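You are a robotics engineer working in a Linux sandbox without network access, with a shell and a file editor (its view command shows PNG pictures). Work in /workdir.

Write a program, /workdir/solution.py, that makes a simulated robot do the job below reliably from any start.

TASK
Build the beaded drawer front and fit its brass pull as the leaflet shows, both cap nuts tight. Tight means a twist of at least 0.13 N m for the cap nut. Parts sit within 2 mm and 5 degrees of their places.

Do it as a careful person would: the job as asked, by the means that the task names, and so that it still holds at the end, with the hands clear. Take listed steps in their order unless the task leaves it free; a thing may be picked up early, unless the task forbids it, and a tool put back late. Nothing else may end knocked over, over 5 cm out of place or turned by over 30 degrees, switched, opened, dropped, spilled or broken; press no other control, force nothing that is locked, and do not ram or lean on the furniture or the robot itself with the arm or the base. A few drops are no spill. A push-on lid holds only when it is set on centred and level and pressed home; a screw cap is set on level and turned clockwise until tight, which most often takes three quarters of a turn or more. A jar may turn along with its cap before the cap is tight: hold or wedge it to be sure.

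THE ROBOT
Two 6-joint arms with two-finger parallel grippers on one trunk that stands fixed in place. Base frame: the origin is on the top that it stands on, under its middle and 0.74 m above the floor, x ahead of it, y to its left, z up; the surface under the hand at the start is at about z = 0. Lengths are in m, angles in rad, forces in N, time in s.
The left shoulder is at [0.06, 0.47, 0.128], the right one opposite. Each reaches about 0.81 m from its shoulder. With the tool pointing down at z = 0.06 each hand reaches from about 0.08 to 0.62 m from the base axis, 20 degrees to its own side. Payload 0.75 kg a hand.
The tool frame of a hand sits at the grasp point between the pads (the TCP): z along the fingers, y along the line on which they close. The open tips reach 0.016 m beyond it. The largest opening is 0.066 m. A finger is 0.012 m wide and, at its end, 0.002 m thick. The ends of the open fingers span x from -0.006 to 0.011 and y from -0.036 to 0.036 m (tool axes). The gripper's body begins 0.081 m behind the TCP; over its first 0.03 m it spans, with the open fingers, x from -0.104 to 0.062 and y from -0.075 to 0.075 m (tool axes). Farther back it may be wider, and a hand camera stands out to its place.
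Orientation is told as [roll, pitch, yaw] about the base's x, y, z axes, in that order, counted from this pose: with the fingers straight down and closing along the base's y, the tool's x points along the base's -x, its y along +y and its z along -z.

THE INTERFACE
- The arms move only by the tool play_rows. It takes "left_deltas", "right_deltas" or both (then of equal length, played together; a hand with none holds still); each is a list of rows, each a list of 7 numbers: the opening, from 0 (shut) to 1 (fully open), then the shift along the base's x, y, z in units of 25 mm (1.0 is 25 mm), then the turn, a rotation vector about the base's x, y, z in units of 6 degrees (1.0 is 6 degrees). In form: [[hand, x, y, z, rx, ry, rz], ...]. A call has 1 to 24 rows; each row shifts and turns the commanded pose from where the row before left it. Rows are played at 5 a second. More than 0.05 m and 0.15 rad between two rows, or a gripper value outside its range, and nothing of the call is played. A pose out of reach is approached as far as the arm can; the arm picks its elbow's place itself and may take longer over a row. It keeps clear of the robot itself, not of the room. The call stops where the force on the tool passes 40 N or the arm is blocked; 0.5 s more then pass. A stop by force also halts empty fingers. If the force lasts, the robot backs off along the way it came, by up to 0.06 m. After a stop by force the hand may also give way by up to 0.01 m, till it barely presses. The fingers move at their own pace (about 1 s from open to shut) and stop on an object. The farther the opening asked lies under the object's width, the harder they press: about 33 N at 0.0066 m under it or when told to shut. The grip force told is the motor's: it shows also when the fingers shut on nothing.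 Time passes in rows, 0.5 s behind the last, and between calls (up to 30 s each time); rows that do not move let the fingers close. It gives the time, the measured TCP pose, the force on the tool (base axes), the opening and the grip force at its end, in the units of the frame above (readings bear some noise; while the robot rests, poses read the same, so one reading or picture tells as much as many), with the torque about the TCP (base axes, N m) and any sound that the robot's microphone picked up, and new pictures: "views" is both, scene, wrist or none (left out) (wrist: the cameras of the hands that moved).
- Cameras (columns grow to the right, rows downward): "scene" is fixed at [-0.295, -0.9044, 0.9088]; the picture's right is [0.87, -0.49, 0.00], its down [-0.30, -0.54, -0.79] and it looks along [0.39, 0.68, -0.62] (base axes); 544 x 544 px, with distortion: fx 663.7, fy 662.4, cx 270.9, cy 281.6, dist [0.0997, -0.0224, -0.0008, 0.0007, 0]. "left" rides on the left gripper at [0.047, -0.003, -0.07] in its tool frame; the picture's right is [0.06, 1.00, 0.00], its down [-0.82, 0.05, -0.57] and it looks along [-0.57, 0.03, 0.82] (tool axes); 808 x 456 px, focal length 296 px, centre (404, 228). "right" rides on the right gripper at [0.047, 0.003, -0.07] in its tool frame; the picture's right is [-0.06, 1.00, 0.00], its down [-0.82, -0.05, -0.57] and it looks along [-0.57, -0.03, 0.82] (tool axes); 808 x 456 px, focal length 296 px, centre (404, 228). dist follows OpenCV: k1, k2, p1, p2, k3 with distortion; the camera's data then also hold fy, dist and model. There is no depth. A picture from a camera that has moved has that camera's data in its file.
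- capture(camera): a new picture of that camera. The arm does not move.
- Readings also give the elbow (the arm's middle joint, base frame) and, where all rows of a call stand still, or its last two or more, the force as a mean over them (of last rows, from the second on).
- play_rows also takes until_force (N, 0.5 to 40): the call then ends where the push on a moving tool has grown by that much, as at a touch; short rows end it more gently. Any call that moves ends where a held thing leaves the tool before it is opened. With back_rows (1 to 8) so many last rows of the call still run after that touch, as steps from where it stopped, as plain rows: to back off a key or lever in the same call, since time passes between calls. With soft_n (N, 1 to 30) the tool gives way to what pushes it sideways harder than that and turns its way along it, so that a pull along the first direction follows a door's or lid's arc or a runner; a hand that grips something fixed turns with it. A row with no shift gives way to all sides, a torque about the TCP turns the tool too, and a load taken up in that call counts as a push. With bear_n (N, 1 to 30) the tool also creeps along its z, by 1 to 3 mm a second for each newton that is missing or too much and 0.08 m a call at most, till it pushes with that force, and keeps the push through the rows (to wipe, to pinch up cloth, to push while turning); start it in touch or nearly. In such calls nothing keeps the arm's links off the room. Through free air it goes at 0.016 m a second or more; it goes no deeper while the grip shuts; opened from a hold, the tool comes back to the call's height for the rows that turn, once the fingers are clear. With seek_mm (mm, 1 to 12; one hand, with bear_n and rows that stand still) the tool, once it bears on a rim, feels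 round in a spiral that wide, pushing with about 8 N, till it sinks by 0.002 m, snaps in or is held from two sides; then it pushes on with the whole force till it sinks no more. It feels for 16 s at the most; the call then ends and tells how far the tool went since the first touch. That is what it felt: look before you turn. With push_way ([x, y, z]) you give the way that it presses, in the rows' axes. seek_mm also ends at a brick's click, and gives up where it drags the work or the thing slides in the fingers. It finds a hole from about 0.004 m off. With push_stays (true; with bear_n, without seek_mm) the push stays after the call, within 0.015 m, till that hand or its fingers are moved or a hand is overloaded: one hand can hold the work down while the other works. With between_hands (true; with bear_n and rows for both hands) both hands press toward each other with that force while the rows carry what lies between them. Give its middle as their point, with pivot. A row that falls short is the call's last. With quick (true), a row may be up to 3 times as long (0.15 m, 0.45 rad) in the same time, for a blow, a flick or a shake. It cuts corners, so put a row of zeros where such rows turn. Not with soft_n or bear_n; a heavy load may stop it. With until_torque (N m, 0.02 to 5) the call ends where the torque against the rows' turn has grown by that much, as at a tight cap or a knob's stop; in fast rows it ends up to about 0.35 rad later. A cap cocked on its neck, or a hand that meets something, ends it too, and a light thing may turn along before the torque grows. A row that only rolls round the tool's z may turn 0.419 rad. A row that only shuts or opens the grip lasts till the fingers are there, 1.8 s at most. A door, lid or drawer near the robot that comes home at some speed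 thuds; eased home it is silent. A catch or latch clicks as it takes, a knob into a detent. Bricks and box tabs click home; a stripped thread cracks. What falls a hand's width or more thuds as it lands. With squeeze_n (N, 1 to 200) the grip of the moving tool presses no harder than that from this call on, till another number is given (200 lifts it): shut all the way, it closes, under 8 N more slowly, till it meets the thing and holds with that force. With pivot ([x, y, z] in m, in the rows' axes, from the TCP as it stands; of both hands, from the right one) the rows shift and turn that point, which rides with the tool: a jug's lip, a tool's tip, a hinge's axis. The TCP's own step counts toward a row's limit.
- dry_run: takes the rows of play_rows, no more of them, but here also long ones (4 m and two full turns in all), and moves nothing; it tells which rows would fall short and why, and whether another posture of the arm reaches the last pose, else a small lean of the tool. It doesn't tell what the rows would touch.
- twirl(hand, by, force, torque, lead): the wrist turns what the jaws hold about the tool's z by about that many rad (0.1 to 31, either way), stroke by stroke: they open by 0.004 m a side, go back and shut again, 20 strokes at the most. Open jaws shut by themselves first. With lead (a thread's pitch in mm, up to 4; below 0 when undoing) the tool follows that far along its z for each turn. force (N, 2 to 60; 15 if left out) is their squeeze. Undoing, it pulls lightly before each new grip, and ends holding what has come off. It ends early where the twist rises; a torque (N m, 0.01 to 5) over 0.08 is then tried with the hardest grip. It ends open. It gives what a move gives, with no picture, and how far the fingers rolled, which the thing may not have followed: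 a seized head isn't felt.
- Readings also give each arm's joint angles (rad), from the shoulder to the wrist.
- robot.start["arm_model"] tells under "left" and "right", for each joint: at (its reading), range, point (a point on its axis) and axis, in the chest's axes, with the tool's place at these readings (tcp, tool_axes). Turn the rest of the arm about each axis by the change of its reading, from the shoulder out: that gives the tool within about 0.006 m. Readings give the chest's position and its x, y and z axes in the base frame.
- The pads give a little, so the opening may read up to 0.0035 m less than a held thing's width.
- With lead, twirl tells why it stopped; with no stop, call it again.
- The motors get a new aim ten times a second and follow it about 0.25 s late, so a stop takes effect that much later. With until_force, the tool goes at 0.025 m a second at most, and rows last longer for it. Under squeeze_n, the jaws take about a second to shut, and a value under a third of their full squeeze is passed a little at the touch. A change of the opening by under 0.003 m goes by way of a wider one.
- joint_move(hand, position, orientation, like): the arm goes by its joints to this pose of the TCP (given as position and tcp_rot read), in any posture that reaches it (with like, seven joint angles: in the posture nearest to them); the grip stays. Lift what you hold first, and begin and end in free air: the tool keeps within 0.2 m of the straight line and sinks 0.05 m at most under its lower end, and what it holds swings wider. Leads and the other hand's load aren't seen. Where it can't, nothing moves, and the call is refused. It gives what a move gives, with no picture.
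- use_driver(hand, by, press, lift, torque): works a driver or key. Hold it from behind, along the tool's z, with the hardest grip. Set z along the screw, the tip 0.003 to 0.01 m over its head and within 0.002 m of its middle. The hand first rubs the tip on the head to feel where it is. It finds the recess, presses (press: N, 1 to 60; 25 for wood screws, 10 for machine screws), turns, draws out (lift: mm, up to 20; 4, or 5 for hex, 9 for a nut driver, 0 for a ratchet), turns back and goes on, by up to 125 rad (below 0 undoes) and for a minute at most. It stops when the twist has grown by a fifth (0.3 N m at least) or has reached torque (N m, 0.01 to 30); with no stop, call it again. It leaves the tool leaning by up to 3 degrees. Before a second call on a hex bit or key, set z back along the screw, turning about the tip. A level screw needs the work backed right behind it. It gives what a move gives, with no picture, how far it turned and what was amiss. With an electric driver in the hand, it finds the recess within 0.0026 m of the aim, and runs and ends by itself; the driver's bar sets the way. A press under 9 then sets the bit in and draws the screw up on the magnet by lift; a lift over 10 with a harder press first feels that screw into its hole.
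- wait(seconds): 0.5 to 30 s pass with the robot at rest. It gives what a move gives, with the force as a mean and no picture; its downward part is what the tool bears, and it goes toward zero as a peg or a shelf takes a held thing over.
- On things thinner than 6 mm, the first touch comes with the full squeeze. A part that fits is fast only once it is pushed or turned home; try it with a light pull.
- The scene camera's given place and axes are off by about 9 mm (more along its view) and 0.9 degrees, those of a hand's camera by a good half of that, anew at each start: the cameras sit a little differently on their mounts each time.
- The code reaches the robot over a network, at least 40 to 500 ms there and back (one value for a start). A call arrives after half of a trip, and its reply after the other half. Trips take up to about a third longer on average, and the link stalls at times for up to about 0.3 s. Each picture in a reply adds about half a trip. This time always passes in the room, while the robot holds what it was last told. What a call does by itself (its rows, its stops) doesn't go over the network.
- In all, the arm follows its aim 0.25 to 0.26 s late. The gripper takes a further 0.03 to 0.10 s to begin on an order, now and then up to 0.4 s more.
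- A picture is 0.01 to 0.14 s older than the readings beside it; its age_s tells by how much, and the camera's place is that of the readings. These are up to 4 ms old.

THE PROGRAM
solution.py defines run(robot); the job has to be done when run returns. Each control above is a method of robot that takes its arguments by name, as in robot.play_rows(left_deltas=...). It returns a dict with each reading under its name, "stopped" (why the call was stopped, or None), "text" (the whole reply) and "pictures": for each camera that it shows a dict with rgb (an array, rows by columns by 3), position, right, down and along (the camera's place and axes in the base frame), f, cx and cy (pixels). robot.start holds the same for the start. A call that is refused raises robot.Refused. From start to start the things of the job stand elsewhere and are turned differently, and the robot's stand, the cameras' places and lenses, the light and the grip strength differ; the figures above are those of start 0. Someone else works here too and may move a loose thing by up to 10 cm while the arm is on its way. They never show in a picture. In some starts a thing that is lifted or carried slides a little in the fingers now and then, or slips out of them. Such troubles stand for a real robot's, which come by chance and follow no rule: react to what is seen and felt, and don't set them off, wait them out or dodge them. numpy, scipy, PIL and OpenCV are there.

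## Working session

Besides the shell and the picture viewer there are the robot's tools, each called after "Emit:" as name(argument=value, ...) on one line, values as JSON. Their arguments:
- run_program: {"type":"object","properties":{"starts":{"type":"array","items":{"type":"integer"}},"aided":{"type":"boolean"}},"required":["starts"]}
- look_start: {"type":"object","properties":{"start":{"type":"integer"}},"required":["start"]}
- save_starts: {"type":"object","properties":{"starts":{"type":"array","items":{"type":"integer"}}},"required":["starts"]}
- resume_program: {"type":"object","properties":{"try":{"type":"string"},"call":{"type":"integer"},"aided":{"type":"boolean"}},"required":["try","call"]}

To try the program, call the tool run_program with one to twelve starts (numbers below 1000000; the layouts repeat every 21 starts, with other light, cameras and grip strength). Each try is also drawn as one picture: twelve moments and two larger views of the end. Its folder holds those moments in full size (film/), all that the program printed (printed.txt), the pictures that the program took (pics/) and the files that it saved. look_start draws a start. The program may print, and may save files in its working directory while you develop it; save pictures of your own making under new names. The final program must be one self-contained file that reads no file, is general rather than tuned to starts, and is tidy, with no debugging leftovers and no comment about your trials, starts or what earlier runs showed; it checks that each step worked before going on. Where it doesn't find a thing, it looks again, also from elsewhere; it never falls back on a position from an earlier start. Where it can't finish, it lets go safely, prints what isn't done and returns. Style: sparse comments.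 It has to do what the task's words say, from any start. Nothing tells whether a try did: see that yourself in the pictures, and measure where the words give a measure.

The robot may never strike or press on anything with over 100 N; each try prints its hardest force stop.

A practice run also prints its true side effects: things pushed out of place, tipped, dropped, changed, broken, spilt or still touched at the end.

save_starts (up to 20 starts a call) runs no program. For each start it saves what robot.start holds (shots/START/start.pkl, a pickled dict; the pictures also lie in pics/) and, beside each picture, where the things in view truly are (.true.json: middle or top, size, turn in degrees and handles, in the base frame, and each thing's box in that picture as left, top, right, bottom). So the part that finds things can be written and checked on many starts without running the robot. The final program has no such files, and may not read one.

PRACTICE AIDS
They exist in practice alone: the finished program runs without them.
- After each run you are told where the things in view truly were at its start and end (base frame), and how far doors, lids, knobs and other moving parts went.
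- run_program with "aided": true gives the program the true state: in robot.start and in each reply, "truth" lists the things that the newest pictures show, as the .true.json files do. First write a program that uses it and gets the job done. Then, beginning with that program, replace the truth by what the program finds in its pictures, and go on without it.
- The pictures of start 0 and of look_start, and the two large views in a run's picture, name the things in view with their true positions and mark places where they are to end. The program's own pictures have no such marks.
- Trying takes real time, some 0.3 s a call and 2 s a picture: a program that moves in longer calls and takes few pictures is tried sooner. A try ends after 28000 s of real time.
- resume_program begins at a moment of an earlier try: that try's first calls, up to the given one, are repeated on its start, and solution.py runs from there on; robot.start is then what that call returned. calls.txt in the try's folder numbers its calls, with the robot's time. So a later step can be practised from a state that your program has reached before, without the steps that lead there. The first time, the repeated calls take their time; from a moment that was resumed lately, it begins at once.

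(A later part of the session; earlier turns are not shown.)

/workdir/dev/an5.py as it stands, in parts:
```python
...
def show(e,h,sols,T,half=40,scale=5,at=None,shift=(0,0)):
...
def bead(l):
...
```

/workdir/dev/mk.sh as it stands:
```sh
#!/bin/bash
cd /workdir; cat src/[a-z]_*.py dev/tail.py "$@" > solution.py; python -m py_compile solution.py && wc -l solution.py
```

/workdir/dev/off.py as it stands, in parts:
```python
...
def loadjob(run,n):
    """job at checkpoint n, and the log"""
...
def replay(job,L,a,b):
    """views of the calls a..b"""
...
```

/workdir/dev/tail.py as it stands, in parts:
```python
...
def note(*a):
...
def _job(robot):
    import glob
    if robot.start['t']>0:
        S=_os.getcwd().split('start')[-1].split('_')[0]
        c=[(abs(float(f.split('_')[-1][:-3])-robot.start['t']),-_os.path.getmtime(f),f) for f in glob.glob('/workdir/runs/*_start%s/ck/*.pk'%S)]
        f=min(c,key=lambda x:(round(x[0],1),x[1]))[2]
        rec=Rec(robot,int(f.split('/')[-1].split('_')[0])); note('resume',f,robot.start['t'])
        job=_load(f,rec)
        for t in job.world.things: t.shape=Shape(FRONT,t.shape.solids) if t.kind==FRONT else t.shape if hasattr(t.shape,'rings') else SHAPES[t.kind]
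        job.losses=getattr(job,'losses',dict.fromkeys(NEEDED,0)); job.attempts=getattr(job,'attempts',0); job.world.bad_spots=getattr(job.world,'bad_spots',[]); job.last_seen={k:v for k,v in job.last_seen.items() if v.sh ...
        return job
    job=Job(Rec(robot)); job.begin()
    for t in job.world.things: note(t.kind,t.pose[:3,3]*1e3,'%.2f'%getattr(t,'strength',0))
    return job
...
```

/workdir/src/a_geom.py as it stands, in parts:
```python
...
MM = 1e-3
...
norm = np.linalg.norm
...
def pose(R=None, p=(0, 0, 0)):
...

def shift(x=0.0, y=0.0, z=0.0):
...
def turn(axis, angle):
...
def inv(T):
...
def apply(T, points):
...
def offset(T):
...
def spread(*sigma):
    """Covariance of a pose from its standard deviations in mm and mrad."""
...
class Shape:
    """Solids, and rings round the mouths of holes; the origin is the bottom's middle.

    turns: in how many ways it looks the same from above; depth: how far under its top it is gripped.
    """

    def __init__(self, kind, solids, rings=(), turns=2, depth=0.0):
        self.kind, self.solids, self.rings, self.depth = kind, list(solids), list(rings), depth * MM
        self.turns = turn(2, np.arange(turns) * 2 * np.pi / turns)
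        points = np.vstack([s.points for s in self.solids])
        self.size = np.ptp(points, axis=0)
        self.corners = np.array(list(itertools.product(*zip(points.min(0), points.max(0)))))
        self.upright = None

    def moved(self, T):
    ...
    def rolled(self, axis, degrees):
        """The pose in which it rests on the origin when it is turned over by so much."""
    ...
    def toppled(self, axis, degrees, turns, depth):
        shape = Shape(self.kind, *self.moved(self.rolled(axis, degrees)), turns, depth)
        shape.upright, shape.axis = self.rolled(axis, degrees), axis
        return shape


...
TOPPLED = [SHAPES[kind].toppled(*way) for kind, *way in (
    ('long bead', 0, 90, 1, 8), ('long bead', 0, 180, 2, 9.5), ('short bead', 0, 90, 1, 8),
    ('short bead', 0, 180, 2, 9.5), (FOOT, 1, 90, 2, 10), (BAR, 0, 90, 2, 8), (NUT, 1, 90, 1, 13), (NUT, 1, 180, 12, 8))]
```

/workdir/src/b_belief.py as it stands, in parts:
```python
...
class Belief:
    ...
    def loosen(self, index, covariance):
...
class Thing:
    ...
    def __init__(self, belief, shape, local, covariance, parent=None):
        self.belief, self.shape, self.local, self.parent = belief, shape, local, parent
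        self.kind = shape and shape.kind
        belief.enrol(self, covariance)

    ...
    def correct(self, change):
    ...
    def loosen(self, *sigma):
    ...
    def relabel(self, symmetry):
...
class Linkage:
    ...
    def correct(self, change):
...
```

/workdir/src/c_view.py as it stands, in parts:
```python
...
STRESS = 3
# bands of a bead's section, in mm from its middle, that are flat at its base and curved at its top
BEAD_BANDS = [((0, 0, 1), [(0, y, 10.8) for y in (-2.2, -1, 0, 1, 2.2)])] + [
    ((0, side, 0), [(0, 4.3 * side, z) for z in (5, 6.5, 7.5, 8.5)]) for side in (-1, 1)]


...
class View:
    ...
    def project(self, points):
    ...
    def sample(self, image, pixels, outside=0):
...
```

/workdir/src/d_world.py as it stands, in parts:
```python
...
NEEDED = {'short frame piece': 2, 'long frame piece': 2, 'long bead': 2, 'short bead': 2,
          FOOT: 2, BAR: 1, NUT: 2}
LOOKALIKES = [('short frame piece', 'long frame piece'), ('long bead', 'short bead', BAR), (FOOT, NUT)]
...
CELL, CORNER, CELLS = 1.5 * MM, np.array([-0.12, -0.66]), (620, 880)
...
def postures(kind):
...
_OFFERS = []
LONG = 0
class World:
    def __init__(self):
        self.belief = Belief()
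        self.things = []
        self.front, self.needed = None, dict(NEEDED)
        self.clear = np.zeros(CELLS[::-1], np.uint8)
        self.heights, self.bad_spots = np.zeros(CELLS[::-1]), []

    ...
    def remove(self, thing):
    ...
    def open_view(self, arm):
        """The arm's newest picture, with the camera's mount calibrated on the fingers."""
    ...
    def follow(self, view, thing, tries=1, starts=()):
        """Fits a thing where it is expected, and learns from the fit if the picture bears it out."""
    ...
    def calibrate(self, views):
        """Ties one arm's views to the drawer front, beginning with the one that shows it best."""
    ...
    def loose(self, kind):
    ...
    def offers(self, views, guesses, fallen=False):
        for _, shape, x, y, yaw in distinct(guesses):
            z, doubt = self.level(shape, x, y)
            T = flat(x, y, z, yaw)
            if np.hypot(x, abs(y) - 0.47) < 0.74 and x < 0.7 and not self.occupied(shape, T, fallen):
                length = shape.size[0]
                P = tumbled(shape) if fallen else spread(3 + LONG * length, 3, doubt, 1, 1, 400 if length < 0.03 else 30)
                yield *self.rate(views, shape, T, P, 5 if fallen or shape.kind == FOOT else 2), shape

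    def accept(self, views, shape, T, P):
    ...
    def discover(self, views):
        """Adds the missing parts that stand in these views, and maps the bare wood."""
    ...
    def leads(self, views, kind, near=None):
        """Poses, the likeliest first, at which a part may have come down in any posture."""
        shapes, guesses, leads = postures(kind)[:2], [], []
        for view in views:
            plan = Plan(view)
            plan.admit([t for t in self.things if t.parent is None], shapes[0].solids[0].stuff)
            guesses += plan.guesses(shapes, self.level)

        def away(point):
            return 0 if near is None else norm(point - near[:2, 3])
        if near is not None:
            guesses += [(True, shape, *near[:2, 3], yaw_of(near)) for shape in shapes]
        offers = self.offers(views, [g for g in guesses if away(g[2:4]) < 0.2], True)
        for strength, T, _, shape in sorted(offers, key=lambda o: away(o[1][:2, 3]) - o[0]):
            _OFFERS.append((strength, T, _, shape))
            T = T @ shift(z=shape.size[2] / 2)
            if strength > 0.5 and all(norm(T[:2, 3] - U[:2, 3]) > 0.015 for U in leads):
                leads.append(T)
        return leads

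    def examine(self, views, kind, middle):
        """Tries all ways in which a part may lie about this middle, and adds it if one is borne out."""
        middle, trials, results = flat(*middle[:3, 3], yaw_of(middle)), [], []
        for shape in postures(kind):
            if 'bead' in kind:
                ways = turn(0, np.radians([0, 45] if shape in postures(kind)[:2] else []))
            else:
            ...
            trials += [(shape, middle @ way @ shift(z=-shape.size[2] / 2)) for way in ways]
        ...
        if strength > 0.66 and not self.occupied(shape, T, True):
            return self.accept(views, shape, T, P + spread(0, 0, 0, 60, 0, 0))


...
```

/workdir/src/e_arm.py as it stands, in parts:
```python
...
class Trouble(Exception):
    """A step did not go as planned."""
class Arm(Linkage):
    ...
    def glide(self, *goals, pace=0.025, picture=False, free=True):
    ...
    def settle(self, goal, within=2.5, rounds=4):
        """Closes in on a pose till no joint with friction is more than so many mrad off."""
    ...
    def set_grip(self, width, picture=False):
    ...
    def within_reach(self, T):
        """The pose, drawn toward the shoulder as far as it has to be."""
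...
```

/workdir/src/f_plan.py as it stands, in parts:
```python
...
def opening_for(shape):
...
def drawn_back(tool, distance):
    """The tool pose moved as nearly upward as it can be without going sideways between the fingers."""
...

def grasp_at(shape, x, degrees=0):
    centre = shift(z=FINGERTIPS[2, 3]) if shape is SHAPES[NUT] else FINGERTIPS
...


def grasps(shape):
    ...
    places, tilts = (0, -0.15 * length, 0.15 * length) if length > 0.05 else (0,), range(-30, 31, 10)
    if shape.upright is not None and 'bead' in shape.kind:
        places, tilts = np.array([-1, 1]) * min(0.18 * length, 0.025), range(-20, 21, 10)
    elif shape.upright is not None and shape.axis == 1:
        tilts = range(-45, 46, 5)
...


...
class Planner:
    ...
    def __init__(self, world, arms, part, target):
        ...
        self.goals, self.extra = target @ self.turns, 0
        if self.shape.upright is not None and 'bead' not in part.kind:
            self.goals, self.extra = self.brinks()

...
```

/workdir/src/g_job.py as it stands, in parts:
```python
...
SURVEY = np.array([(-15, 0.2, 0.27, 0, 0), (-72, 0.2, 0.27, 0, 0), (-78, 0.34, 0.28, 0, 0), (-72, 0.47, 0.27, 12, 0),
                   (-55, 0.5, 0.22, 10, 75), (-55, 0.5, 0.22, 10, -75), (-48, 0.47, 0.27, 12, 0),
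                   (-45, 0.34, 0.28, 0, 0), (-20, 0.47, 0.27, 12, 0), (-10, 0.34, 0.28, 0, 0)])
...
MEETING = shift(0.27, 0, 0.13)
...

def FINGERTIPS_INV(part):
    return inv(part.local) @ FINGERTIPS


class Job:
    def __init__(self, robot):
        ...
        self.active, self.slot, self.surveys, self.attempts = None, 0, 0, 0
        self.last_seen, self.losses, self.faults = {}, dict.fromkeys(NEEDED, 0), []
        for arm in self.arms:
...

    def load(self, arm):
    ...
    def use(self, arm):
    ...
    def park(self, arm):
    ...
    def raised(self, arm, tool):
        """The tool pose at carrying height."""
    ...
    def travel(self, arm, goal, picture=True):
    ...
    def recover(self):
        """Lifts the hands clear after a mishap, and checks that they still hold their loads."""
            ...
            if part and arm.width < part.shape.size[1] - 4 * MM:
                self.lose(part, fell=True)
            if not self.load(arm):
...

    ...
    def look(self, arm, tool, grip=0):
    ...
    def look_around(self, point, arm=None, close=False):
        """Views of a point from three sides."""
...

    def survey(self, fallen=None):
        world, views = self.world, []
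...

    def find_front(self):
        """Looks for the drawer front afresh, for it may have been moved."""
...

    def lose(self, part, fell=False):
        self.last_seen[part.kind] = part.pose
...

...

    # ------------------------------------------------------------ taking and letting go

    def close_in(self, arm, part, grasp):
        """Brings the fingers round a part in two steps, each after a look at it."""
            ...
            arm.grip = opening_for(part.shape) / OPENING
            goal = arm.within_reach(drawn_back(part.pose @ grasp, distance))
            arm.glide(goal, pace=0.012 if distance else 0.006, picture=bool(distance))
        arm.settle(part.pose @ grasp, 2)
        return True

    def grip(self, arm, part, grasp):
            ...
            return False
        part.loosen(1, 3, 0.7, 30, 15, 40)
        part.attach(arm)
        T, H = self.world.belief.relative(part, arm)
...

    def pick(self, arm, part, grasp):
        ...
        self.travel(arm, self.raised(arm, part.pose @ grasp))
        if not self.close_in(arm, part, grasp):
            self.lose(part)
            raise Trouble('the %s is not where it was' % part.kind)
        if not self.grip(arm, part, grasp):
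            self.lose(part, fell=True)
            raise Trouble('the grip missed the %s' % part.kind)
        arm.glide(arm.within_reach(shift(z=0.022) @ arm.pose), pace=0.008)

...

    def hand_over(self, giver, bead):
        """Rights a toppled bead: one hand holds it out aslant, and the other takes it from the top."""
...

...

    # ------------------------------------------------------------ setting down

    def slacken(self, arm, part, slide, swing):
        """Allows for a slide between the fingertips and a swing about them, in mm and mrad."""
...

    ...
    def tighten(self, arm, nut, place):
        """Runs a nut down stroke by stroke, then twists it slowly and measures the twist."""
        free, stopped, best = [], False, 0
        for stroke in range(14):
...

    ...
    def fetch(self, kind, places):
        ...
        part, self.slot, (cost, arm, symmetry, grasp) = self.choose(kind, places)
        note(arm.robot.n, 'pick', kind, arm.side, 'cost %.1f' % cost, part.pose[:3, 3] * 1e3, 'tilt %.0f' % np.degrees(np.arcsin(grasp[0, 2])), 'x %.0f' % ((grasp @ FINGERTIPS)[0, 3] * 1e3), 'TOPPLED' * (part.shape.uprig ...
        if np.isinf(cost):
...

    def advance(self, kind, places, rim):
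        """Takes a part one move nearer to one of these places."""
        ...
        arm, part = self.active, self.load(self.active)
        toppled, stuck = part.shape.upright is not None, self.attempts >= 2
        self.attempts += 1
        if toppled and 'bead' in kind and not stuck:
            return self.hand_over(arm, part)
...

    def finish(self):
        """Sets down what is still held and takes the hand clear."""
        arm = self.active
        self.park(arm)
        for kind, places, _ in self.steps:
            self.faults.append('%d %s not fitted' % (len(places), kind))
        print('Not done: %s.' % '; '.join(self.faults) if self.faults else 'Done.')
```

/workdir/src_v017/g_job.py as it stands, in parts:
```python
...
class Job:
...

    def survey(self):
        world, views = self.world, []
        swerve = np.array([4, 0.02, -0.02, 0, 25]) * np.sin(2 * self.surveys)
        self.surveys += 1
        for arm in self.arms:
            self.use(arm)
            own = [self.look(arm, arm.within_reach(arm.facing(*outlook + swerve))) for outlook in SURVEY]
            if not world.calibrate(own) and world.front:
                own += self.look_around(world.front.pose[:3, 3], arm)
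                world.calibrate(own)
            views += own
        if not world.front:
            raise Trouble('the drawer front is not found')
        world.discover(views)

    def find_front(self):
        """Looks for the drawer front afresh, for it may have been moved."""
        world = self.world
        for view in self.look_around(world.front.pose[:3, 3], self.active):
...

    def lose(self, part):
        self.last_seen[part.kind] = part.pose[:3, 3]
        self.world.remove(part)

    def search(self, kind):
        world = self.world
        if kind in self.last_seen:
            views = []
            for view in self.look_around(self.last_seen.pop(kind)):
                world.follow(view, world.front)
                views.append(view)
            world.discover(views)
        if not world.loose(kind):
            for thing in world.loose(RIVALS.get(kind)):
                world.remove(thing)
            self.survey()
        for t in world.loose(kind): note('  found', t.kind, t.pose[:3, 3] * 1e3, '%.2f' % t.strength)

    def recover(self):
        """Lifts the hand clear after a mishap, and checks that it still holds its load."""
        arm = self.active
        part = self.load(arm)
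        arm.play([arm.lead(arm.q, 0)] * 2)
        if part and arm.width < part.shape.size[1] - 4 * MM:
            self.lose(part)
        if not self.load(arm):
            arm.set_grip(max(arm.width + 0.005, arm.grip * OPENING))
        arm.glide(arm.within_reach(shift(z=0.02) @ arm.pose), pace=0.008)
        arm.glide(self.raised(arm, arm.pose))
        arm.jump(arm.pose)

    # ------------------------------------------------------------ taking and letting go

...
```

View /workdir/start0/pics/000_scene.png

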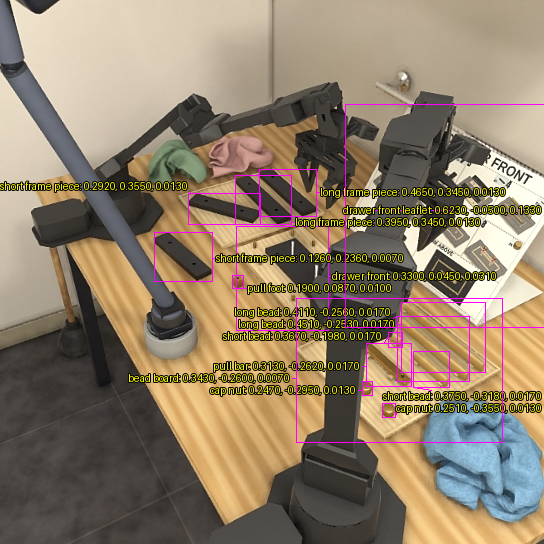

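```bash
cd /workdir; cat dev/off.py; cat tmp/s5.py; cat tmp/t6.py; cat dev/sm.py; cat dev/r4.py; cat dev/nt.sh; cat tmp/cn.py
```

```text
import sys,pickle,glob,time,json
for f in sorted(glob.glob('/workdir/src/[a-y]_*.py')): exec(compile(open(f).read(),f,'exec'))
sys.path.insert(0,'/workdir/tmp')
from mont import mont
from lay import lay
np.set_printoptions(linewidth=200,suppress=True,precision=1)
def loadlog(run):
    L=pickle.load(open(run+'/log.pkl','rb'))
    for e in L:
        for p in e['out'].get('pictures',{}).values():
            if 'png' in p: p['rgb']=cv2.imdecode(p['png'],1)
    return L
def overlay(view,rgb,items,scene=None,scale=1,col=(0,255,0),img=None):
    if img is None: img=cv2.resize(rgb[...,::-1],None,fx=scale,fy=scale,interpolation=cv2.INTER_CUBIC)
    for k,(sh,T) in enumerate(items):
        e=view.edge_points(sh,T,[x for j,x in enumerate(items) if j!=k]+(scene or []))
        for (u,v),st in zip((view.project(apply(T,e[0]))+.5)*scale-.5,e[4]):
            if 0<=u<img.shape[1]-2 and 0<=v<img.shape[0]-2:
                u,v=int(round(u)),int(round(v)); img[v:v+2,u:u+2]=col if st else (255,0,255)
    return img
def loadpk(run,pics=True):
    f=open(run+'/log.pk','rb');L=[]
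    while True:
        try: e=pickle.load(f)
        except Exception: return L
        if pics:
            for p in e['out'].get('pictures',{}).values(): p['rgb']=cv2.imdecode(p.pop('png'),1)
        L.append(e)
def plot(X,out='tmp/a.png',w=1400,h=170):
    ims=[]
    for Y in X:
        Y=np.array(Y);im=np.full((h,w,3),255,np.uint8);lo,hi=Y.min(),Y.max();sc=(h-20)/(hi-lo+1e-9)
        for g in np.arange(np.ceil(lo/5)*5,hi,5): cv2.line(im,(0,int(h-10-(g-lo)*sc)),(w,int(h-10-(g-lo)*sc)),(225,225,225))
        for y,c in zip(Y.T,[(255,0,0),(0,0,255),(0,160,0),(0,0,0)]):
            cv2.polylines(im,[np.int32(np.c_[np.arange(len(y))*(w-1)/len(y),h-10-(y-lo)*sc])],False,c,1,cv2.LINE_AA)
        cv2.putText(im,'%.0f..%.0f'%(lo,hi),(5,15),0,.5,(0,0,0));im[-1]=0;ims.append(im)
    cv2.imwrite(out,np.vstack(ims))
def loadfits(run):
    f=open(run+'/fits.pk','rb');F=[]
    while True:
        try: F.append(pickle.load(f))
        except Exception: return F
_ALL=lambda:{**SHAPES,**{'T%d'%k:v for k,v in enumerate(TOPPLED)}}
def mkshape(x):
    return _ALL()[x] if isinstance(x,str) else Shape(FRONT,[Solid(p,s) for p,s in x[0]])
def getrun(k):
    return sorted(glob.glob('/workdir/runs/*%s'%k if '_' in k else '/workdir/runs/*_start%s'%k))[-1]
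def viewof(L,f):
    e=next(e for e in L if e['n']==f['n'] and f['side'] in e['out']['pictures']); p=dict(e['out']['pictures'][f['side']])
    if 'rgb' not in p: p['rgb']=cv2.imdecode(p['png'],1)
    v=View(p); v.hide_fingers(finger_shape(f['width']),inv(f['mount'])); v.rgb=p['rgb']; v.pose=f['pose']; return v
def overlay(view,rgb,items,scene=None,scale=1,col=(0,255,0),img=None):
    if img is None: img=cv2.resize(rgb[...,::-1],None,fx=scale,fy=scale,interpolation=cv2.INTER_CUBIC)
    for k,(sh,T) in enumerate(items):
        e=view.edge_points(sh,T,[x for j,x in enumerate(items) if j!=k]+(scene or []))
        if not len(e[0]): continue
        px=view.project(apply(T,e[0])); s,h=view.profiles(px,e[1],e[2],2)
        for (u,v),st,ok,hid in zip((px+.5)*scale-.5,e[4],s[:,1:-1].max(1)>.35,h.any(1)):
            if not hid and 0<=u<img.shape[1]-2 and 0<=v<img.shape[0]-2:
                u,v=int(round(u)),int(round(v)); img[v:v+2,u:u+2]=((0,255,0) if st else (255,255,0)) if ok else ((0,0,255) if st else (255,0,255))
    return img
class _R:
    n=0; t=0; Refused=Exception
def loadjob(run,n):
    """job at checkpoint n, and the log"""
    L=loadpk(run,False); r=_R(); r.start=next(e for e in L if e['n']==n)['out']
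    class U(pickle.Unpickler):
        def persistent_load(s,k): return r if k=='robot' else r.start if k=='reply' else None if k=='none' else _ALL()[k[2:]] if k[:2]=='S:' else globals()[k]
    job=U(open(glob.glob(run+'/ck/%d_*'%n)[0],'rb')).load()
    for t in job.world.things: t.shape=Shape(FRONT,t.shape.solids) if t.kind==FRONT else t.shape if hasattr(t.shape,'rings') else SHAPES[t.kind]
    job.world.bad_spots=getattr(job.world,'bad_spots',[])
    return job,L
def replay(job,L,a,b):
    """views of the calls a..b"""
    for e in L:
        if a<=e['n']<=b:
            for arm in job.arms:
                p=e['out']['pictures'].get(arm.side)
                if p:
                    if 'rgb' not in p: p['rgb']=cv2.imdecode(p['png'],1)
                    arm.reply=e['out']; arm.take(e['out']); v=job.world.open_view(arm); v.rgb=p['rgb']; v.n=e['n']; yield v
exec(open('/workdir/tmp/s1.py').read())
N=[]
def note(*a): N.append(' '.join(str(x) for x in a))
def test(d):
    job,hi,lo=views(d); W=job.world; kind=d['kind']; t=time.time(); N.clear(); _OFFERS.clear()
    at=np.array(d['at']); L=W.leads(hi,kind,at); t1=time.time()
    e=[1e3*norm(T[:2,3]-d['centre'][:2]) for T in L]
    o='%s %s t%d leads %s n%d best %s'%(d['id'],kind,d['tilt'],np.round(e[:4]).astype(int),len(_OFFERS),np.round([x[0] for x in _OFFERS[:3]],2).tolist())
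    ok=[T for T,x in zip(L,e) if x<25]
    if ok:
        th=W.examine(hi+lo,kind,ok[0]); o+=' '+N[-1].replace('examine '+kind,'')
        if th: o+=' e%.0f'%(1e3*norm(apply(th.pose,(0,0,th.shape.size[2]/2))-d['centre']))
    return o+' %.0f+%.0fs'%(t1-t,time.time()-t1)
import multiprocessing as mp
with mp.Pool(2) as p:
    for r in p.imap(test,sorted(samples(),key=lambda d:d['kind'])): print(r)
import sys,os
exec(open('/workdir/dev/off.py').read())
NM={'pull foot':'foot'}
class R: pass
def setup(run):
    """calibrated survey views of a run (cached poses)"""
    L=loadpk(run,False); cache=run+'/cal.pk'; E=[e for e in L[1:] if e['out'].get('pictures')][:20]
    for e in [L[0]]+E:
        for p in e['out']['pictures'].values(): p['rgb']=cv2.imdecode(p['png'],1)
    if not os.path.exists(cache):
        W=World(); r=R(); r.start=L[0]['out']; arms={h:Arm(W.belief,h,r) for h in('left','right')}; V=[]
        for h,a in arms.items():
            a.reply=r.start; W.open_view(a); own=[]
            for e in E:
                if h in e['out']['pictures']: a.take(e['out']);a.reply=e['out']; own.append(W.open_view(a))
            assert W.calibrate(own); V+=own
        pickle.dump((W.front.pose,[(v.pose,v.hidden,v.buried) for v in V]),open(cache,'wb'))
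    F,C=pickle.load(open(cache,'rb')); W=World(); W.front=W.add(SHAPES[FRONT],F,spread(1,1,1,1,1,1)); V=[]
    for e,c in zip(E,C):
        p=list(e['out']['pictures'].values())[0]; v=View(p); v.pose,v.hidden,v.buried=c; v.rgb=p['rgb']; V.append(v)
    tr=[(NM.get(x['name'],x['name']),np.array(x['centre']),np.radians(x['yaw'])) for x in lay(int(run.split('start')[1])%21) if NM.get(x['name'],x['name']) in NEEDED]
    return W,V,tr
AB={'short frame piece':'SF','long frame piece':'LF','long bead':'LB','short bead':'SB','foot':'ft','pull bar':'bar','cap nut':'nut'}
def match(tr,kind,T):
    c=apply(T,(0,0,SHAPES[kind].size[2]/2)); d=[norm(t[1]-c) if t[0]==kind else 9 for t in tr]; m=int(np.argmin(d)); return (m if d[m]<.022 else None),d[m]
World.tie=lambda *a:None
STRESS=float(os.environ.get('STRESS',3)); LONG=float(os.environ.get('LONG',0))
note=print
def test(run):
    W,V,tr=setup(run); _OFFERS.clear(); t=time.time(); W.discover(V); t=time.time()-t
    best={}; false=[]
    for s,T,_,k in _OFFERS:
        k=k.kind
        m,d=match(tr,k,T)
        if m is not None: best[m]=max(best.get(m,0),s)
        elif all(norm(x[1][:2]-T[:2,3])>.03 for x in tr): false.append((s,AB[k],int(T[0,3]*1e3),int(T[1,3]*1e3)))
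    got=[match(tr,th.kind,th.pose) for th in W.things[1:]]
    wrong=['%s(%.0f,%.0f)%.2f'%(AB[th.kind],*th.pose[:2,3]*1e3,th.strength) for th,g in zip(W.things[1:],got) if g[0] is None]
    miss=['%s(%.0f,%.0f)%.2f'%(AB[x[0]],*x[1][:2]*1e3,best.get(j,0)) for j,x in enumerate(tr) if j not in [g[0] for g in got]]
    low=sorted((s,AB[tr[m][0]]) for m,s in best.items())[:3]
    le=[(inv(th.pose)@np.r_[tr[g[0]][1],1])[0]*1e3 for th,g in zip(W.things[1:],got) if g[0] is not None and th.kind=='long bead']
    print(run.split('start')[1],'%.0fs n%d'%(t,len(_OFFERS)),'LB',np.round(le),'err%.0f'%(1e3*max(g[1] for g in got if g[0] is not None)),'low',*['%s%.2f'%(k,s) for s,k in low],'| false',*['%s%.2f(%d,%d)'%(k,s,x,y) for s,k,x,y in sorted(false)[::-1][:2]],'| WRONG'*bool(wrong),*wrong,'| MISS'*bool(miss),*miss,flush=True)
    return W,V,tr
if sys.argv[0].endswith('t6.py'):
    runs=[r for a in sys.argv[1:] for r in sorted(glob.glob('runs/'+a))]
    import multiprocessing as mp
    def job(r): test(r)
    with mp.Pool(2) as p: p.map(job,runs,1)
import sys,glob,re
AB={'short frame piece':'SF','long frame piece':'LF','long bead':'LB','short bead':'SB','foot':'ft','pull bar':'bar','cap nut':'nut'}
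for r in sorted(glob.glob('/workdir/runs/%s_start*'%sys.argv[1]),key=lambda r:int(r.split('start')[1])):
    o=[];h=0;t=''
    for l in open(r+'/notes.txt'):
        l=l.strip(); m=re.match(r'(\d+) pick (.*) (left|right)',l)
        if m: o.append(' %s:%s%s'%(m[1],AB[m[2]],m[3][0].upper())); h=0
        elif 'put False' in l: o.append('>')
        elif l.startswith('hover'): h+=1; o.append('+' if h>1 else '')
        elif l.startswith('askew'): o.append('a')
        elif l.startswith('twist'): o.append('(t%s)'%re.match(r'twist (\d+)',l)[1])
        elif 'TROUBLE' in l:
            x=l.split('TROUBLE ')[1]
            for k,v in AB.items(): x=x.replace(k,v)
            x=re.sub(r'stopped in row \d+ \(\w+ hand\): |; the commanded.*|the | and its place are not both','',x)
            o.append('[%s %s]'%(l.split()[0],x[:32]))
        elif 'Error' in l: o.append(l)
        elif '-----' in l: t=l[:-6]
    print('S'+r.split('start')[1],''.join(o),'|',t)
# practice harness: lets parts fall on purpose to exercise the recovery
PLAN={9:[('long bead',(0,28),(0,-28)),('short bead',(0,-28)),(FOOT,(1,48)),(NUT,(1,48))],
      7:[('short bead',(0,28),(0,28)),('long bead',(0,-28)),(NUT,(1,-42),(1,50)),(FOOT,(1,-42))]}
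def tru(job,kind,arm):
    T=arm.reply.get('truth') or []; T=T['things'] if isinstance(T,dict) else T
    for t in T:
        if t['name']=={'foot':'pull foot'}.get(kind,kind): note('  TRUE',np.array(t['centre'])*1e3,t['yaw'],'tilt',t['tilt'])
class Next(Exception): pass
def run(robot):
    S=int(_os.getcwd().split('start')[-1].split('_')[0]); plan=PLAN.get(S) or PLAN[(9,7)[S%2]]
    job=_job(robot); steps={s[0]:s for s in job.steps}; todo=[]
    def fall(arm,axis,deg):
        part=job.load(arm); arm.glide(job.raised(arm,arm.pose))
        T=shift(z=-.02)@arm.pose@turn(axis,np.radians(deg))
        note('DROP',part.kind,axis,deg,'leeway %.2f'%arm.leeway(T))
        arm.glide(T); arm.grip=1
        try: arm.play([arm.aim]*3)
        except Trouble: pass
        arm.set_grip(0); raise Trouble('dropped')
    pick0,look0=Job.pick,Job.look_for
    def pick(self,arm,part,grasp):
        pick0(self,arm,part,grasp)
        if todo and self.first: self.first=False; fall(arm,*todo.pop(0))
    def look_for(self,kind,*a,**k):
        r=look0(self,kind,*a,**k); tru(self,kind,self.active); return r
    def insert(self,arm,part,place,rim):
        self.travel(arm,self.raised(arm,self.world.front.pose@shift(z=.03)@place@inv(part.local)))
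        self.look_down(arm,part,3); note('RIGHTED?'); tru(self,part.kind,arm)
        if todo: fall(arm,*todo.pop(0))
        goal,_=Planner(self.world,self.arms,part,place).put(arm,True); self.lay_down(arm,part,goal); tru(self,part.kind,arm)
        raise Next
    Job.pick,Job.insert,Job.look_for=pick,insert,look_for
    for kind,*drops in plan:
        todo[:]=drops; job.first=True; job.steps=[steps[kind]]
        try: job.work()
        except Next: pass
        except Exception: note(_tb.format_exc()); break
        if job.load(job.active): break
#!/bin/bash
# notes of the newest run of a start, from call $2 on, $3 lines
r=$(ls -d /workdir/runs/*_start$1 | tail -1)
awk -v a=${2:-0} '/^[0-9]+ /{if($1>=a)p=1} p' $r/notes.txt | grep -v '^  File\|^    ' | sed 's/  */ /g; s/\[ /[/g; s/frame piece/fr/' | cut -c1-${4:-150} | head -${3:-60}
import sys,re
AB={'short frame piece':'SF','long frame piece':'LF','long bead':'LB','short bead':'SB','cap nut':'nut','the ':'','TROUBLE':'!!','is not where it was':'gone'}
run=sys.argv[1]; a=int(sys.argv[2]); b=int(sys.argv[3]); out=[]; n=0; last=None; cur=[]
for l in open('/workdir/runs/%s/notes.txt'%run):
    m=re.match(r'(\d+) ',l)
    if m: n=int(m[1])
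    if not a<=n<=b or re.match(r'\s*(grasp|look) |.*-----',l): continue
    l=re.sub(r'(\d)\.\d?(?=[\s\]])',r'\1',re.sub(r'\s+',' ',l.strip()).replace('[ ','[').replace(' ]',']')) if 'TRUE' in l or 'found' in l or 'close' in l or 'pick' in l or 'put' in l else l.strip()
    for k,v in AB.items(): l=l.replace(k,v)
    if l.startswith('TRUE'): cur.append(l[5:]); continue
    if cur:
        new=[c for c in cur if c not in (last or [])]
        if new: out.append('{'+'; '.join(new)+'}')
        last=cur+(last or [])[:4]; cur=[]
    out.append(('\n' if m and 'pick' in l else '')+l[:90])
print(' | '.join(out))
```

```bash
cd /workdir; cat tmp/s1.py; cat dev/r5.py; ls runs | tail -30; df -h /workdir | tail -1
```

```text
exec(open('/workdir/dev/off.py').read())
def samples(pat='019'):
    for run in sorted(glob.glob('/workdir/runs/%s_start*'%pat)):
        for l in open(run+'/notes.txt'):
            if l.startswith('SAMPLE'): d=eval(l[7:]); d['run']=run; d['id']='%s/%d'%(run.split('start')[1],d['n0']); yield d
def views(d):
    job,L=loadjob(d['run'],d['n0']); W=job.world; V=[]
    for v in replay(job,L,d['n0']+1,d['n2']): W.follow(v,W.front); V.append(v)
    return job,[v for v in V if v.n<=d['n1']],[v for v in V if v.n>d['n1']]
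if sys.argv[0].endswith('s1.py'):
    ims=[]
    for d in samples():
        job,hi,lo=views(d); print(d['id'],d['kind'],d['centre'],d['yaw'],d['tilt'],'moved %.0f'%(1e3*norm(np.array(d['at'])[:2,3]-d['centre'][:2])))
        if d['kind'] in(FOOT,NUT):
            row=[]
            for v in lo:
                u,w=v.project(apply(inv(v.pose),d['centre'])); im=cv2.getRectSubPix(v.rgb[...,::-1].copy(),(70,70),(u,w)); row.append(cv2.resize(im,None,fx=2,fy=2,interpolation=cv2.INTER_CUBIC))
            im=np.hstack(row); cv2.putText(im,'%s %s %d'%(d['id'],d['kind'],d['tilt']),(3,14),0,.5,(255,0,0),1); ims.append(im)
    mont(ims,3,'/workdir/tmp/a.png',1)
# practice harness: collects labelled views of fallen parts
import random
def run(robot):
    S=int(_os.getcwd().split('start')[-1].split('_')[0]); rnd=random.Random(S)
    job=_job(robot); W=job.world; steps={s[0]:s for s in job.steps}
    def things(arm):
        T=arm.reply.get('truth') or []; return T['things'] if isinstance(T,dict) else T
    for kind in (FOOT,NUT,'short bead',FOOT,NUT,'long bead','short bead',BAR):
        try:
            if not W.loose(kind): continue
            part,j,(c,arm,sym,g)=job.choose(kind,steps[kind][1]); part.relabel(sym); job.pick(arm,part,g)
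            arm.glide(job.raised(arm,arm.pose))
            if rnd.random()<.5:
                job.travel(arm,job.raised(arm,shift(*(W.front.pose[:3,3]-part.pose[:3,3])*[rnd.uniform(.5,1),rnd.uniform(.4,1),0])@arm.pose),False)
            axis=0 if 'bead' in kind else 1; deg=rnd.choice([-1,1])*(rnd.uniform(0,12) if axis==0 or kind==BAR else rnd.uniform(15,45))
            T=arm.pose@turn(axis,np.radians(deg))
            if arm.leeway(T)<.05: T=arm.pose@turn(axis,-np.radians(deg))
            arm.glide(T); arm.grip=1; at=part.pose; W.remove(part)
            try: arm.play([arm.aim]*4)
            except Trouble: pass
            arm.jump(arm.pose); checkpoint(job); n0=arm.robot.n; seen=[]
            for v in job.look_around(at[:3,3],arm): W.follow(v,W.front); seen+=things(arm)
            name={'foot':'pull foot'}.get(kind,kind)
            c=[t for t in seen if t['name']==name]
            t=min(c,key=lambda t:norm(np.array(t['centre'][:2])-at[:2,3])+.2*any(norm(o.pose[:2,3]-t['centre'][:2])<.012 and t['tilt']<5 for o in W.loose(kind))); n1=arm.robot.n
            for v in job.look_around(np.array(t['centre'])+[rnd.gauss(0,.004),rnd.gauss(0,.004),0],None,True): W.follow(v,W.front)
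            note('SAMPLE',repr(dict(kind=kind,n0=n0,n1=n1,n2=arm.robot.n,at=at.round(4).tolist(),centre=t['centre'],yaw=t['yaw'],tilt=t['tilt'])))
        except Exception as e:
            note('EXC',repr(e))
            try: job.recover()
            except Trouble: pass
007_start15
007_start17
007_start18
007_start19
007_start20
007_start4
007_start8
008_start1
009_start17
009_start8
010_start15
010_start17
010_start8
011_start17
012_start17
013_start17
014_start8
015_start8
016_start8
017_start11
017_start2
017_start3
017_start6
017_start7
017_start9
018_start7
018_start9
019_start11
019_start14
019_start2
/dev/vda        252G  5.1G   77G   7% /
```

```bash
cd /workdir; diff tmp/c_view_before.py src/c_view.py; cp tmp/c_view_before.py src/c_view.py; grep -n "roundness" -A16 src/c_view.py | head -40; grep -n "LONG\|_OFFERS" src/*.py
```

```text
6a7
> STRESS = 3
114c115
<         long = (norm(a - b, axis=1) > 0.04)[line]
---
>         long = (norm(a - b, axis=1) > 0.045)[line]
117a119,120
>         # the ends of a long part are few points, but they alone tell its length and its place along it
>         stress = np.where(long[keep] | (shape.kind not in NEEDED) | ~long.any(), 1, STRESS)
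128c131
<         return points[ok], normal[ok], contrast[ok], line[ok], strong[ok]
---
>         return points[ok], normal[ok], contrast[ok], line[ok], strong[ok], stress[ok]
196c199
<         points, normal, contrast, _, strong = edges
---
>         points, normal, contrast, _, strong, stress = edges
203c206
<         weight = np.where(strong, 1, 0.5) * min(1, 80 / len(points))
---
>         weight = np.where(strong, stress, 0.5) * min(1, 80 / len(points))
237c240
<         points, normal, contrast, line, strong = edges
---
>         points, normal, contrast, line, strong, stress = edges
268c271,272
<         return Fit(step, information, (information + stiffness) @ step, count.sum(), share @ agree, share @ merit)
---
>         strength = np.average(merit, weights=share * np.where(strong, stress, 1) + 1e-9)
>         return Fit(step, information, (information + stiffness) @ step, count.sum(), share @ agree, strength)
165:    def roundness(self, shape, T):
166-        """Positive if the shading says that a bead's round side is where this pose has it."""
167-        T = T if shape.upright is None else T @ shape.upright
168-        eye, total = inv(T)[:3, 3], 0.0
169-        along = np.linspace(-0.46, 0.46, 50)[:, None, None] * (shape.size[0], 0, 0)
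170-        for end, (normal, section) in itertools.product((1, -1), BEAD_BANDS):
171-            points = along + (np.array(section) * (0, 1, end) + (0, 0, 11)) * MM
172-            sight = eye - points[:, 0]
173-            pixels = self.project(apply(T, points))
174-            shown = ~self.sample(self.hidden, pixels, 1).any(1) & (sight @ normal * (end if normal[2] else 1)
175-                                                                   > 0.55 * norm(sight, axis=1))
176-            swing = np.ptp(self.sample(self.light, pixels), axis=1)[shown]
177-            total += end * np.tanh(swing / 0.1 - 1).sum()
178-        return total
179-
180-    def hollowness(self, shape, T):
181-        """How clearly the picture shows each hole that faces the camera, from -1 to 1, summed."""
src/d_world.py:144:_OFFERS = []
src/d_world.py:145:LONG = 0
src/d_world.py:297:                P = tumbled(shape) if fallen else spread(3 + LONG * length, 3, doubt, 1, 1, 400 if length < 0.03 else 30)
src/d_world.py:318:            _OFFERS[:] = offers
src/d_world.py:343:            _OFFERS.append((strength, T, _, shape))
```

```bash
cd /workdir; python - <<'EOF'
import re
def sub(f,a,b,n=1):
    s=open(f).read(); assert s.count(a)>=1,(f,a); s=s.replace(a,b) if n==0 else s.replace(a,b,n); open(f,'w').write(s)
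c='src/c_view.py'
sub(c,'''# bands of a bead's section, in mm from its middle, that are flat at its base and curved at its top
BEAD_BANDS = [((0, 0, 1), [(0, y, 10.8) for y in (-2.2, -1, 0, 1, 2.2)])] + [
    ((0, side, 0), [(0, 4.3 * side, z) for z in (5, 6.5, 7.5, 8.5)]) for side in (-1, 1)]
''','''# bands of a bead's section that are flat at its base and curved at its top: the way they face,
# their points in mm from the middle, and the least change of lightness across them if curved
BEAD_BANDS = [((0, 0, 1), [(0, y, 10.8) for y in (-2.2, -1, 0, 1, 2.2)], 0.3),
              ((0, 1, 0), [(0, 4.3, z) for z in (5, 6.5, 7.5, 8.5)], 0.12),
              ((0, -1, 0), [(0, -4.3, z) for z in (5, 6.5, 7.5, 8.5)], 0.12)]
''')
s=open(c).read(); a=s.index('    def roundness'); b=s.index('    def hollowness')
s=s[:a]+'''    def roundness(self, shape, T):
        """Positive if the shading says that a bead's round side is where this pose has it."""
        T = T @ shape.upright
        eye, total = inv(T)[:3, 3], 0.0
        along = np.linspace(-0.46, 0.46, 50)[:, None, None] * (shape.size[0], 0, 0)
        for end, (normal, section, least) in itertools.product((1, -1), BEAD_BANDS):
            points = along + (np.array(section) * (0, 1, end) + (0, 0, 11)) * MM
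            sight, pixels = eye - points[:, 0], self.project(apply(T, points))
            facing = sight * (0, 1, end) @ normal > 0.55 * norm(sight, axis=1)
            shown = facing & ~self.sample(self.hidden, pixels, 1).any(1)
            total += end * np.tanh(np.ptp(self.sample(self.light, pixels), axis=1)[shown] / least - 1).sum()
        return total

'''+s[b:]
open(c,'w').write(s)
g='src/a_geom.py'
sub(g,"        self.upright = None\n","        self.upright, self.fall_axis = np.eye(4), None\n")
sub(g,"shape.upright, shape.axis = self.rolled(axis, degrees), axis","shape.upright, shape.fall_axis = self.rolled(axis, degrees), axis")
sub(g,'''    turns: in how many ways it looks the same from above; depth: how far under its top it is gripped.
''','''    turns: in how many ways it looks the same from above; depth: how far under its top it is gripped;
    upright: where the standing part's frame lies in that of a toppled one.
''')
f='src/f_plan.py'
sub(f,"shape.upright is not None and 'bead' in shape.kind","shape in TOPPLED and 'bead' in shape.kind")
sub(f,"elif shape.upright is not None and shape.axis == 1:","elif shape.fall_axis == 1:")
sub(f,"self.shape.upright is not None","self.shape in TOPPLED",0)
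sub(f,"shape.axis","shape.fall_axis",0)
sub(f,'''def grasp_at(''','''def unleaned(part):
    """A part's pose, rolled back so far that a hand which takes it stays off the table."""
    lean, middle = np.arcsin(part.pose[2, 1]), shift(z=part.shape.size[2] / 2)
    excess = 0 if part.parent else lean - np.clip(lean, -0.5, 0.5)
    return part.pose @ middle @ turn(0, -excess) @ inv(middle)


def grasp_at(''')
d='src/d_world.py'
sub(d,"_OFFERS = []\nLONG = 0\n","_OFFERS = []\n")
sub(d,"spread(3 + LONG * length, 3, doubt, 1, 1, 400 if length < 0.03 else 30)","spread(3, 3, doubt, 1, 1, 400 if shape.size[0] < 0.03 else 30)")
sub(d,"                length = shape.size[0]\n","")
sub(d,"self.heights, self.bad_spots = np.zeros(CELLS[::-1]), []","self.heights, self.bad_spots, self.misses = np.zeros(CELLS[::-1]), [], []")
sub(d,'''        if near is not None:
            guesses +=''','''
        def merit(offer):
            """Spots where the hand has come up empty before are the less likely."""
            point = offer[1][:2, 3]
            return offer[0] - away(point) - 0.1 * sum(norm(point - T[:2, 3]) < 0.015 for T in self.misses)

        if near is not None:
            guesses +=''')
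sub(d,"sorted(offers, key=lambda o: away(o[1][:2, 3]) - o[0])","sorted(offers, key=merit, reverse=True)")
sub(d,'''            return self.accept(views, shape, T, P + spread(0, 0, 0, 60, 0, 0))
''','''            part = self.accept(views, shape, T, P + spread(0, 0, 0, 60, 0, 0))
            part.may_be_inverted = 'bead' in kind
            return part
''')
sub('src/b_belief.py',"        self.kind = shape and shape.kind\n","        self.kind, self.may_be_inverted = shape and shape.kind, False\n")

j='src/g_job.py'
s=open(j).read()
a=s.index('    def survey(self'); b=s.index('    def find_front')
s=s[:a]+'''    def survey(self):
        """Looks over the whole table with both hands, each time from somewhat other places."""
        world, views = self.world, []
        swerve = np.array([4, 0.02, -0.02, 0, 25]) * np.sin(2 * self.surveys)
        self.surveys += 1
        for arm in self.arms:
            self.use(arm)
            own = [self.look(arm, arm.facing(*outlook + swerve)) for outlook in SURVEY]
            if not world.calibrate(own) and world.front:
                own += self.look_around(world.front.pose[:3, 3], arm)
                world.calibrate(own)
            views += own
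        if not world.front:
            raise Trouble('the drawer front is not found')
        world.discover(views)
        return views

'''+s[b:]
a=s.index('    def lose(self'); b=s.index('    # ------------------------------------------------------------ taking and')
s=s[:a]+'''    def lose(self, part):
        self.last_seen[part.kind] = part.pose
        self.world.remove(part)

    def watch(self, T, close=False):
        views = []
        for view in self.look_around(T[:3, 3], close=close):
            self.world.follow(view, self.world.front)
            views.append(view)
        return views

    def identify(self, views, kind, near=None):
        """Looks closely at the likeliest spots in these views till one of them holds the part."""
        for lead in self.world.leads(views, kind, near)[:3]:
            if self.world.examine(views + self.watch(lead, close=True), kind, lead):
                return

    def search(self, kind):
        """Looks where a part was last seen, and then everywhere."""
        world, near = self.world, self.last_seen.pop(kind, None)
        if near is not None:
            self.identify(self.watch(near), kind, near)
        if not world.loose(kind):
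            for thing in list(world.things):
                if any({kind, thing.kind} <= set(kinds) for kinds in LOOKALIKES):
                    world.remove(thing)
            views = self.survey()
            note('  surveyed', [(t.kind, (t.pose[:2, 3] * 1e3).round().tolist()) for t in world.loose(kind)])
            if not world.loose(kind):
                self.identify(views, kind)

'''+s[b:]
s=s.replace("self.last_seen, self.losses, self.faults = {}, dict.fromkeys(NEEDED, 0), []","self.last_seen, self.frictions, self.faults = {}, [], []")
s=s.replace(", fell=True)",")")
s=s.replace("drawn_back(part.pose @ grasp, distance))","drawn_back(unleaned(part) @ grasp, distance))").replace("arm.settle(part.pose @ grasp, 2)","arm.settle(unleaned(part) @ grasp, 2)")
s=s.replace('''        part.loosen(1, 3, 0.7, 30, 15, 40)
''','''        part.correct(offset(inv(part.pose) @ unleaned(part)))
        part.loosen(1, 3, 0.7, 30, 15, 40)
''')
s=s.replace('''        if not self.close_in(arm, part, grasp):
            self.lose(part)
            raise Trouble('the %s is not where it was' % part.kind)
        if not self.grip(arm, part, grasp):
            self.lose(part)
            raise Trouble('the grip missed the %s' % part.kind)
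''','''        there = self.close_in(arm, part, grasp)
        if not (there and self.grip(arm, part, grasp)):
            self.world.misses.append(part.pose)
            self.lose(part)
            raise Trouble(('the grip missed the %s' if there else 'the %s is not where it was') % part.kind)
''')
a=s.index('    def hand_over'); b=s.index('    # ------------------------------------------------------------ setting down')
s=s[:a]+'''    def check_top(self, arm, bead):
        """Tells the round top of a held bead from its flat base, which the outline does not show."""
        self.travel(arm, arm.within_reach(shift(z=0.01) @ self.raised(arm, arm.pose)))
        self.slacken(arm, bead, 2, 20)
        bead.loosen(0, 0, 0, 20 if bead.shape not in TOPPLED else 150, 0, 0)
        view = self.world.open_view(arm)
        if not self.world.follow(view, bead, 6).good:
            raise Trouble('the %s is not seen in the hand' % bead.kind)
        standing, lying, inverted = postures(bead.kind)
        roundness = view.roundness(bead.shape, inv(view.pose) @ bead.pose)
        note('  round', bead.shape is lying, '%.1f' % roundness)
        bead.may_be_inverted = bead.shape is lying
        if roundness < 0 and bead.shape is lying:
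            bead.relabel(turn(2, np.pi))
        elif roundness < 0:
            bead.shape = inverted

    def hand_over(self, giver, bead):
        """Rolls a toppled bead by a quarter turn: one hand holds it out aslant, the other takes it."""
        world, taker = self.world, self.arms[1 - self.arms.index(giver)]
        shapes, held = postures(bead.kind), fingertips_on(bead)[0, 3]
        before, after = bead.shape, shapes[shapes.index(bead.shape) - 1]
        quarter = before.upright @ turn(2, np.pi * (held < 0)) @ inv(after.upright)
        offered = MEETING @ turn(0, -np.sign(taker.shoulder[1]) * np.pi / 4) @ shapes[0].turns
        tools = offered @ inv(bead.local @ quarter)
        self.travel(giver, tools[tools[:, 2, 2].argmin()])
        self.slacken(giver, bead, 2, 20)
        if not world.follow(world.open_view(giver), bead, 6).good:
            raise Trouble('the %s is not seen in the hand' % bead.kind)
        grasp = grasp_at(after, abs(fingertips_on(bead)[0, 3]) - min(0.36 * after.size[0], 0.045))
        bead.relabel(quarter)
        bead.shape = after
        try:
            taker.grip = 1
            self.travel(taker, drawn_back(bead.pose @ grasp, 0.08))
            if not (self.close_in(taker, bead, grasp) and self.grip(taker, bead, grasp)):
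                raise Trouble('the %s is not handed over' % bead.kind)
        except Trouble:
            bead.relabel(inv(quarter))
            bead.shape = before
            raise
        self.active = taker
        giver.set_grip(opening_for(before))
        giver.glide(drawn_back(giver.pose, 0.06), pace=0.012)
        self.park(giver)

'''+s[b:]
s=s.replace('FINGERTIPS_INV','fingertips_on')
s=s.replace("'TOPPLED' * (part.shape.upright is not None)","'TOPPLED' * (part.shape in TOPPLED)")
s=s.replace('''        toppled, stuck = part.shape.upright is not None, self.attempts >= 2
        self.attempts += 1
        if toppled''','''        stuck, self.attempts = self.attempts >= 2, self.attempts + 1
        if part.may_be_inverted and not stuck:
            self.check_top(arm, part)
        toppled = part.shape in TOPPLED
        if toppled''')
s=s.replace("free, stopped, best = [], False, 0","stopped, best = False, 0")
a=s.index('    def finish(self')
s=s[:a]+'''    def finish(self):
        """Sets down what is still held, takes the hands clear and tells what is left undone."""
        for _ in range(3):
            try:
                if self.steps:
                    self.recover()
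                if self.load(self.active):
                    self.attempts = 2
                    self.advance(*self.steps[0])
                self.park(self.active)
                break
            except Trouble as trouble:
                note('TROUBLE', trouble)
        self.faults += ['%d x %s not fitted' % (len(places), kind) for kind, places, _ in self.steps]
        print('Not done: %s.' % '; '.join(self.faults) if self.faults else 'Done.')
'''
open(j,'w').write(s)
sub('dev/tail.py',"job.losses=getattr(job,'losses',dict.fromkeys(NEEDED,0)); ","job.world.misses=getattr(job.world,'misses',[]); [setattr(t,'may_be_inverted',getattr(t,'may_be_inverted',False)) for t in job.world.things]; ")
sub('dev/off.py',"    return job,L\n","    job.world.misses=getattr(job.world,'misses',[])\n    return job,L\n")
EOF
grep -n "upright\|\.axis" src/*.py; cat dev/r1.py; cat runs/017_start2/notes.txt | sed -n 12,32p | cut -c1-150;  grep -n "TROUBLE" -A3 runs/017_start9/notes.txt | cut -c1-150 | head -30
```

```text
src/a_geom.py:149:    upright: where the standing part's frame lies in that of a toppled one.
src/a_geom.py:158:        self.upright, self.fall_axis = np.eye(4), None
src/a_geom.py:173:        shape.upright, shape.fall_axis = self.rolled(axis, degrees), axis
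src/c_view.py:169:        T = T @ shape.upright
src/f_plan.py:121:    The goal of an upright part is its place; that of a toppled one is a pose from which it falls the right way.
src/g_job.py:264:        quarter = before.upright @ turn(2, np.pi * (held < 0)) @ inv(after.upright)
src/g_job.py:409:        """The upright tool pose, at the wrist's present turn, with the fingertips so far above a nut's bottom."""
def run(robot):
    try:
        job=_job(robot); job.work(); job.finish()
    except Exception as e:
        note(_tb.format_exc()); print('FAIL',repr(e)[:100])
cap nut [ 280.  -200.2    7.2] 0.79
foot [211.7 182.7   1.1] 0.78
foot [ 107.7 -175.4    1. ] 0.65
27 t 88 cpu 25 -----
27 pick short frame piece left cost 0.2 [312.8 452.8   5.5] tilt 0 x 0
30 TROUBLE the short frame piece is not where it was
35 t 122 cpu 26 -----
  found short frame piece [242.8 456.9   5.7] 0.96
  found short frame piece [326.1 419.5   6.5] 0.84
39 pick short frame piece left cost 0.2 [326.1 419.5   6.5] tilt 0 x 0
  grasp [-0.1  0.   2.4  1.7 -0.9 -0.1]
49   put True [337.2 266.7  12. ] w 39.1
  look 0.96 0.98 [ 0.3  0.  -0.5  1.5  1.1  0.5]
  hover [ 0.4 -0.  -0.2  1.7 -0.  -0.3] sd [0.2 0.2 0.4 6.7 2.8 1.8]
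  first [-0.8  0.1 -4.1 10.  12.6  1.7]
  push  [-0.5  0.4  0.5  1.5  2.2  1.4] 3
  placed True [-0.2  0.2 -0.3  7.3 -7.1  4. ] 0.6 1.1
62 t 185 cpu 27 -----
62 pick short frame piece left cost 0.6 [242.9 456.8   5.7] tilt 0 x 0
  grasp [0.2 0.  1.1 3.5 0.2 0.1]
72   put True [343.7   6.6  12. ] w 39.3
26:52 TROUBLE the short frame piece is not where it was
27-57 t 174 cpu 25 -----
28-  found short frame piece [309.8 446.6   5.2] 0.89
29-61 pick short frame piece left cost 0.3 [309.8 446.6   5.2] tilt 0 x 0
--
115:231 TROUBLE stopped in row 1 (left hand): the held thing left the tool; the commanded pose is now the measured one
116-236 t 567 cpu 35 -----
117-  found foot [  95.4 -110.     1. ] 0.82
118-  found foot [225.  -12.4   0.7] 0.85
```

```bash
cd /workdir; export OMP_NUM_THREADS=1; cat > tmp/s6.py <<'EOF'
exec(open('/workdir/dev/off.py').read())
note=print
for run,n,b,kind in (('017_start2',35,39,'short frame piece'),('017_start9',57,61,'short frame piece'),('017_start9',236,240,'foot')):
    for f in glob.glob('runs/'+run+'/ck/%d_*'%n):
        job,L=loadjob('/workdir/runs/'+run,n); W=job.world; V=[]
        for v in replay(job,L,n+1,b-1): W.follow(v,W.front); V.append(v)
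        near=job.last_seen[kind]
        if near.shape!=(4,4): near=shift(*near[:3])
        t=time.time(); _OFFERS.clear(); Ls=W.leads(V,kind,near)
        print(run,len(V),near[:3,3]*1e3,[(T[:3,3]*1e3).round() for T in Ls],np.round([o[0]*100 for o in _OFFERS]),'%.1fs'%(time.time()-t))
        for l in Ls[:3]: print(bool(W.examine(V,kind,l)))
EOF
python tmp/s6.py
```

```text
017_start2 2 [310.2 447.6   5.3] [array([326., 419.,  15.])] [84. 84. 50.  0.  0.  0.  0.] 1.0s
  examine short frame piece 0 0.80 [325.1 419.3   8.5] lean 2
True
017_start9 2 [246.  445.2   6.7] [array([310., 446.,  13.]), array([311., 483.,  10.])] [91. 60.  0.  0.] 0.6s
  examine short frame piece 0 0.88 [309.5 446.2   6. ] lean 0
True
  examine short frame piece 0 0.59 [311.2 479.7   5.8] lean 9
False
017_start9 2 [204.7 -47.6  91.9] [array([333., -95.,  18.])] [65. 51.  0.  0.  0.  0.  0.  0.  0.  0.  0.  0.  0.  0.  0.  0.] 1.3s
  examine foot 0 0.81 [ 336.5 -106.4    2.5] lean 10
False
```

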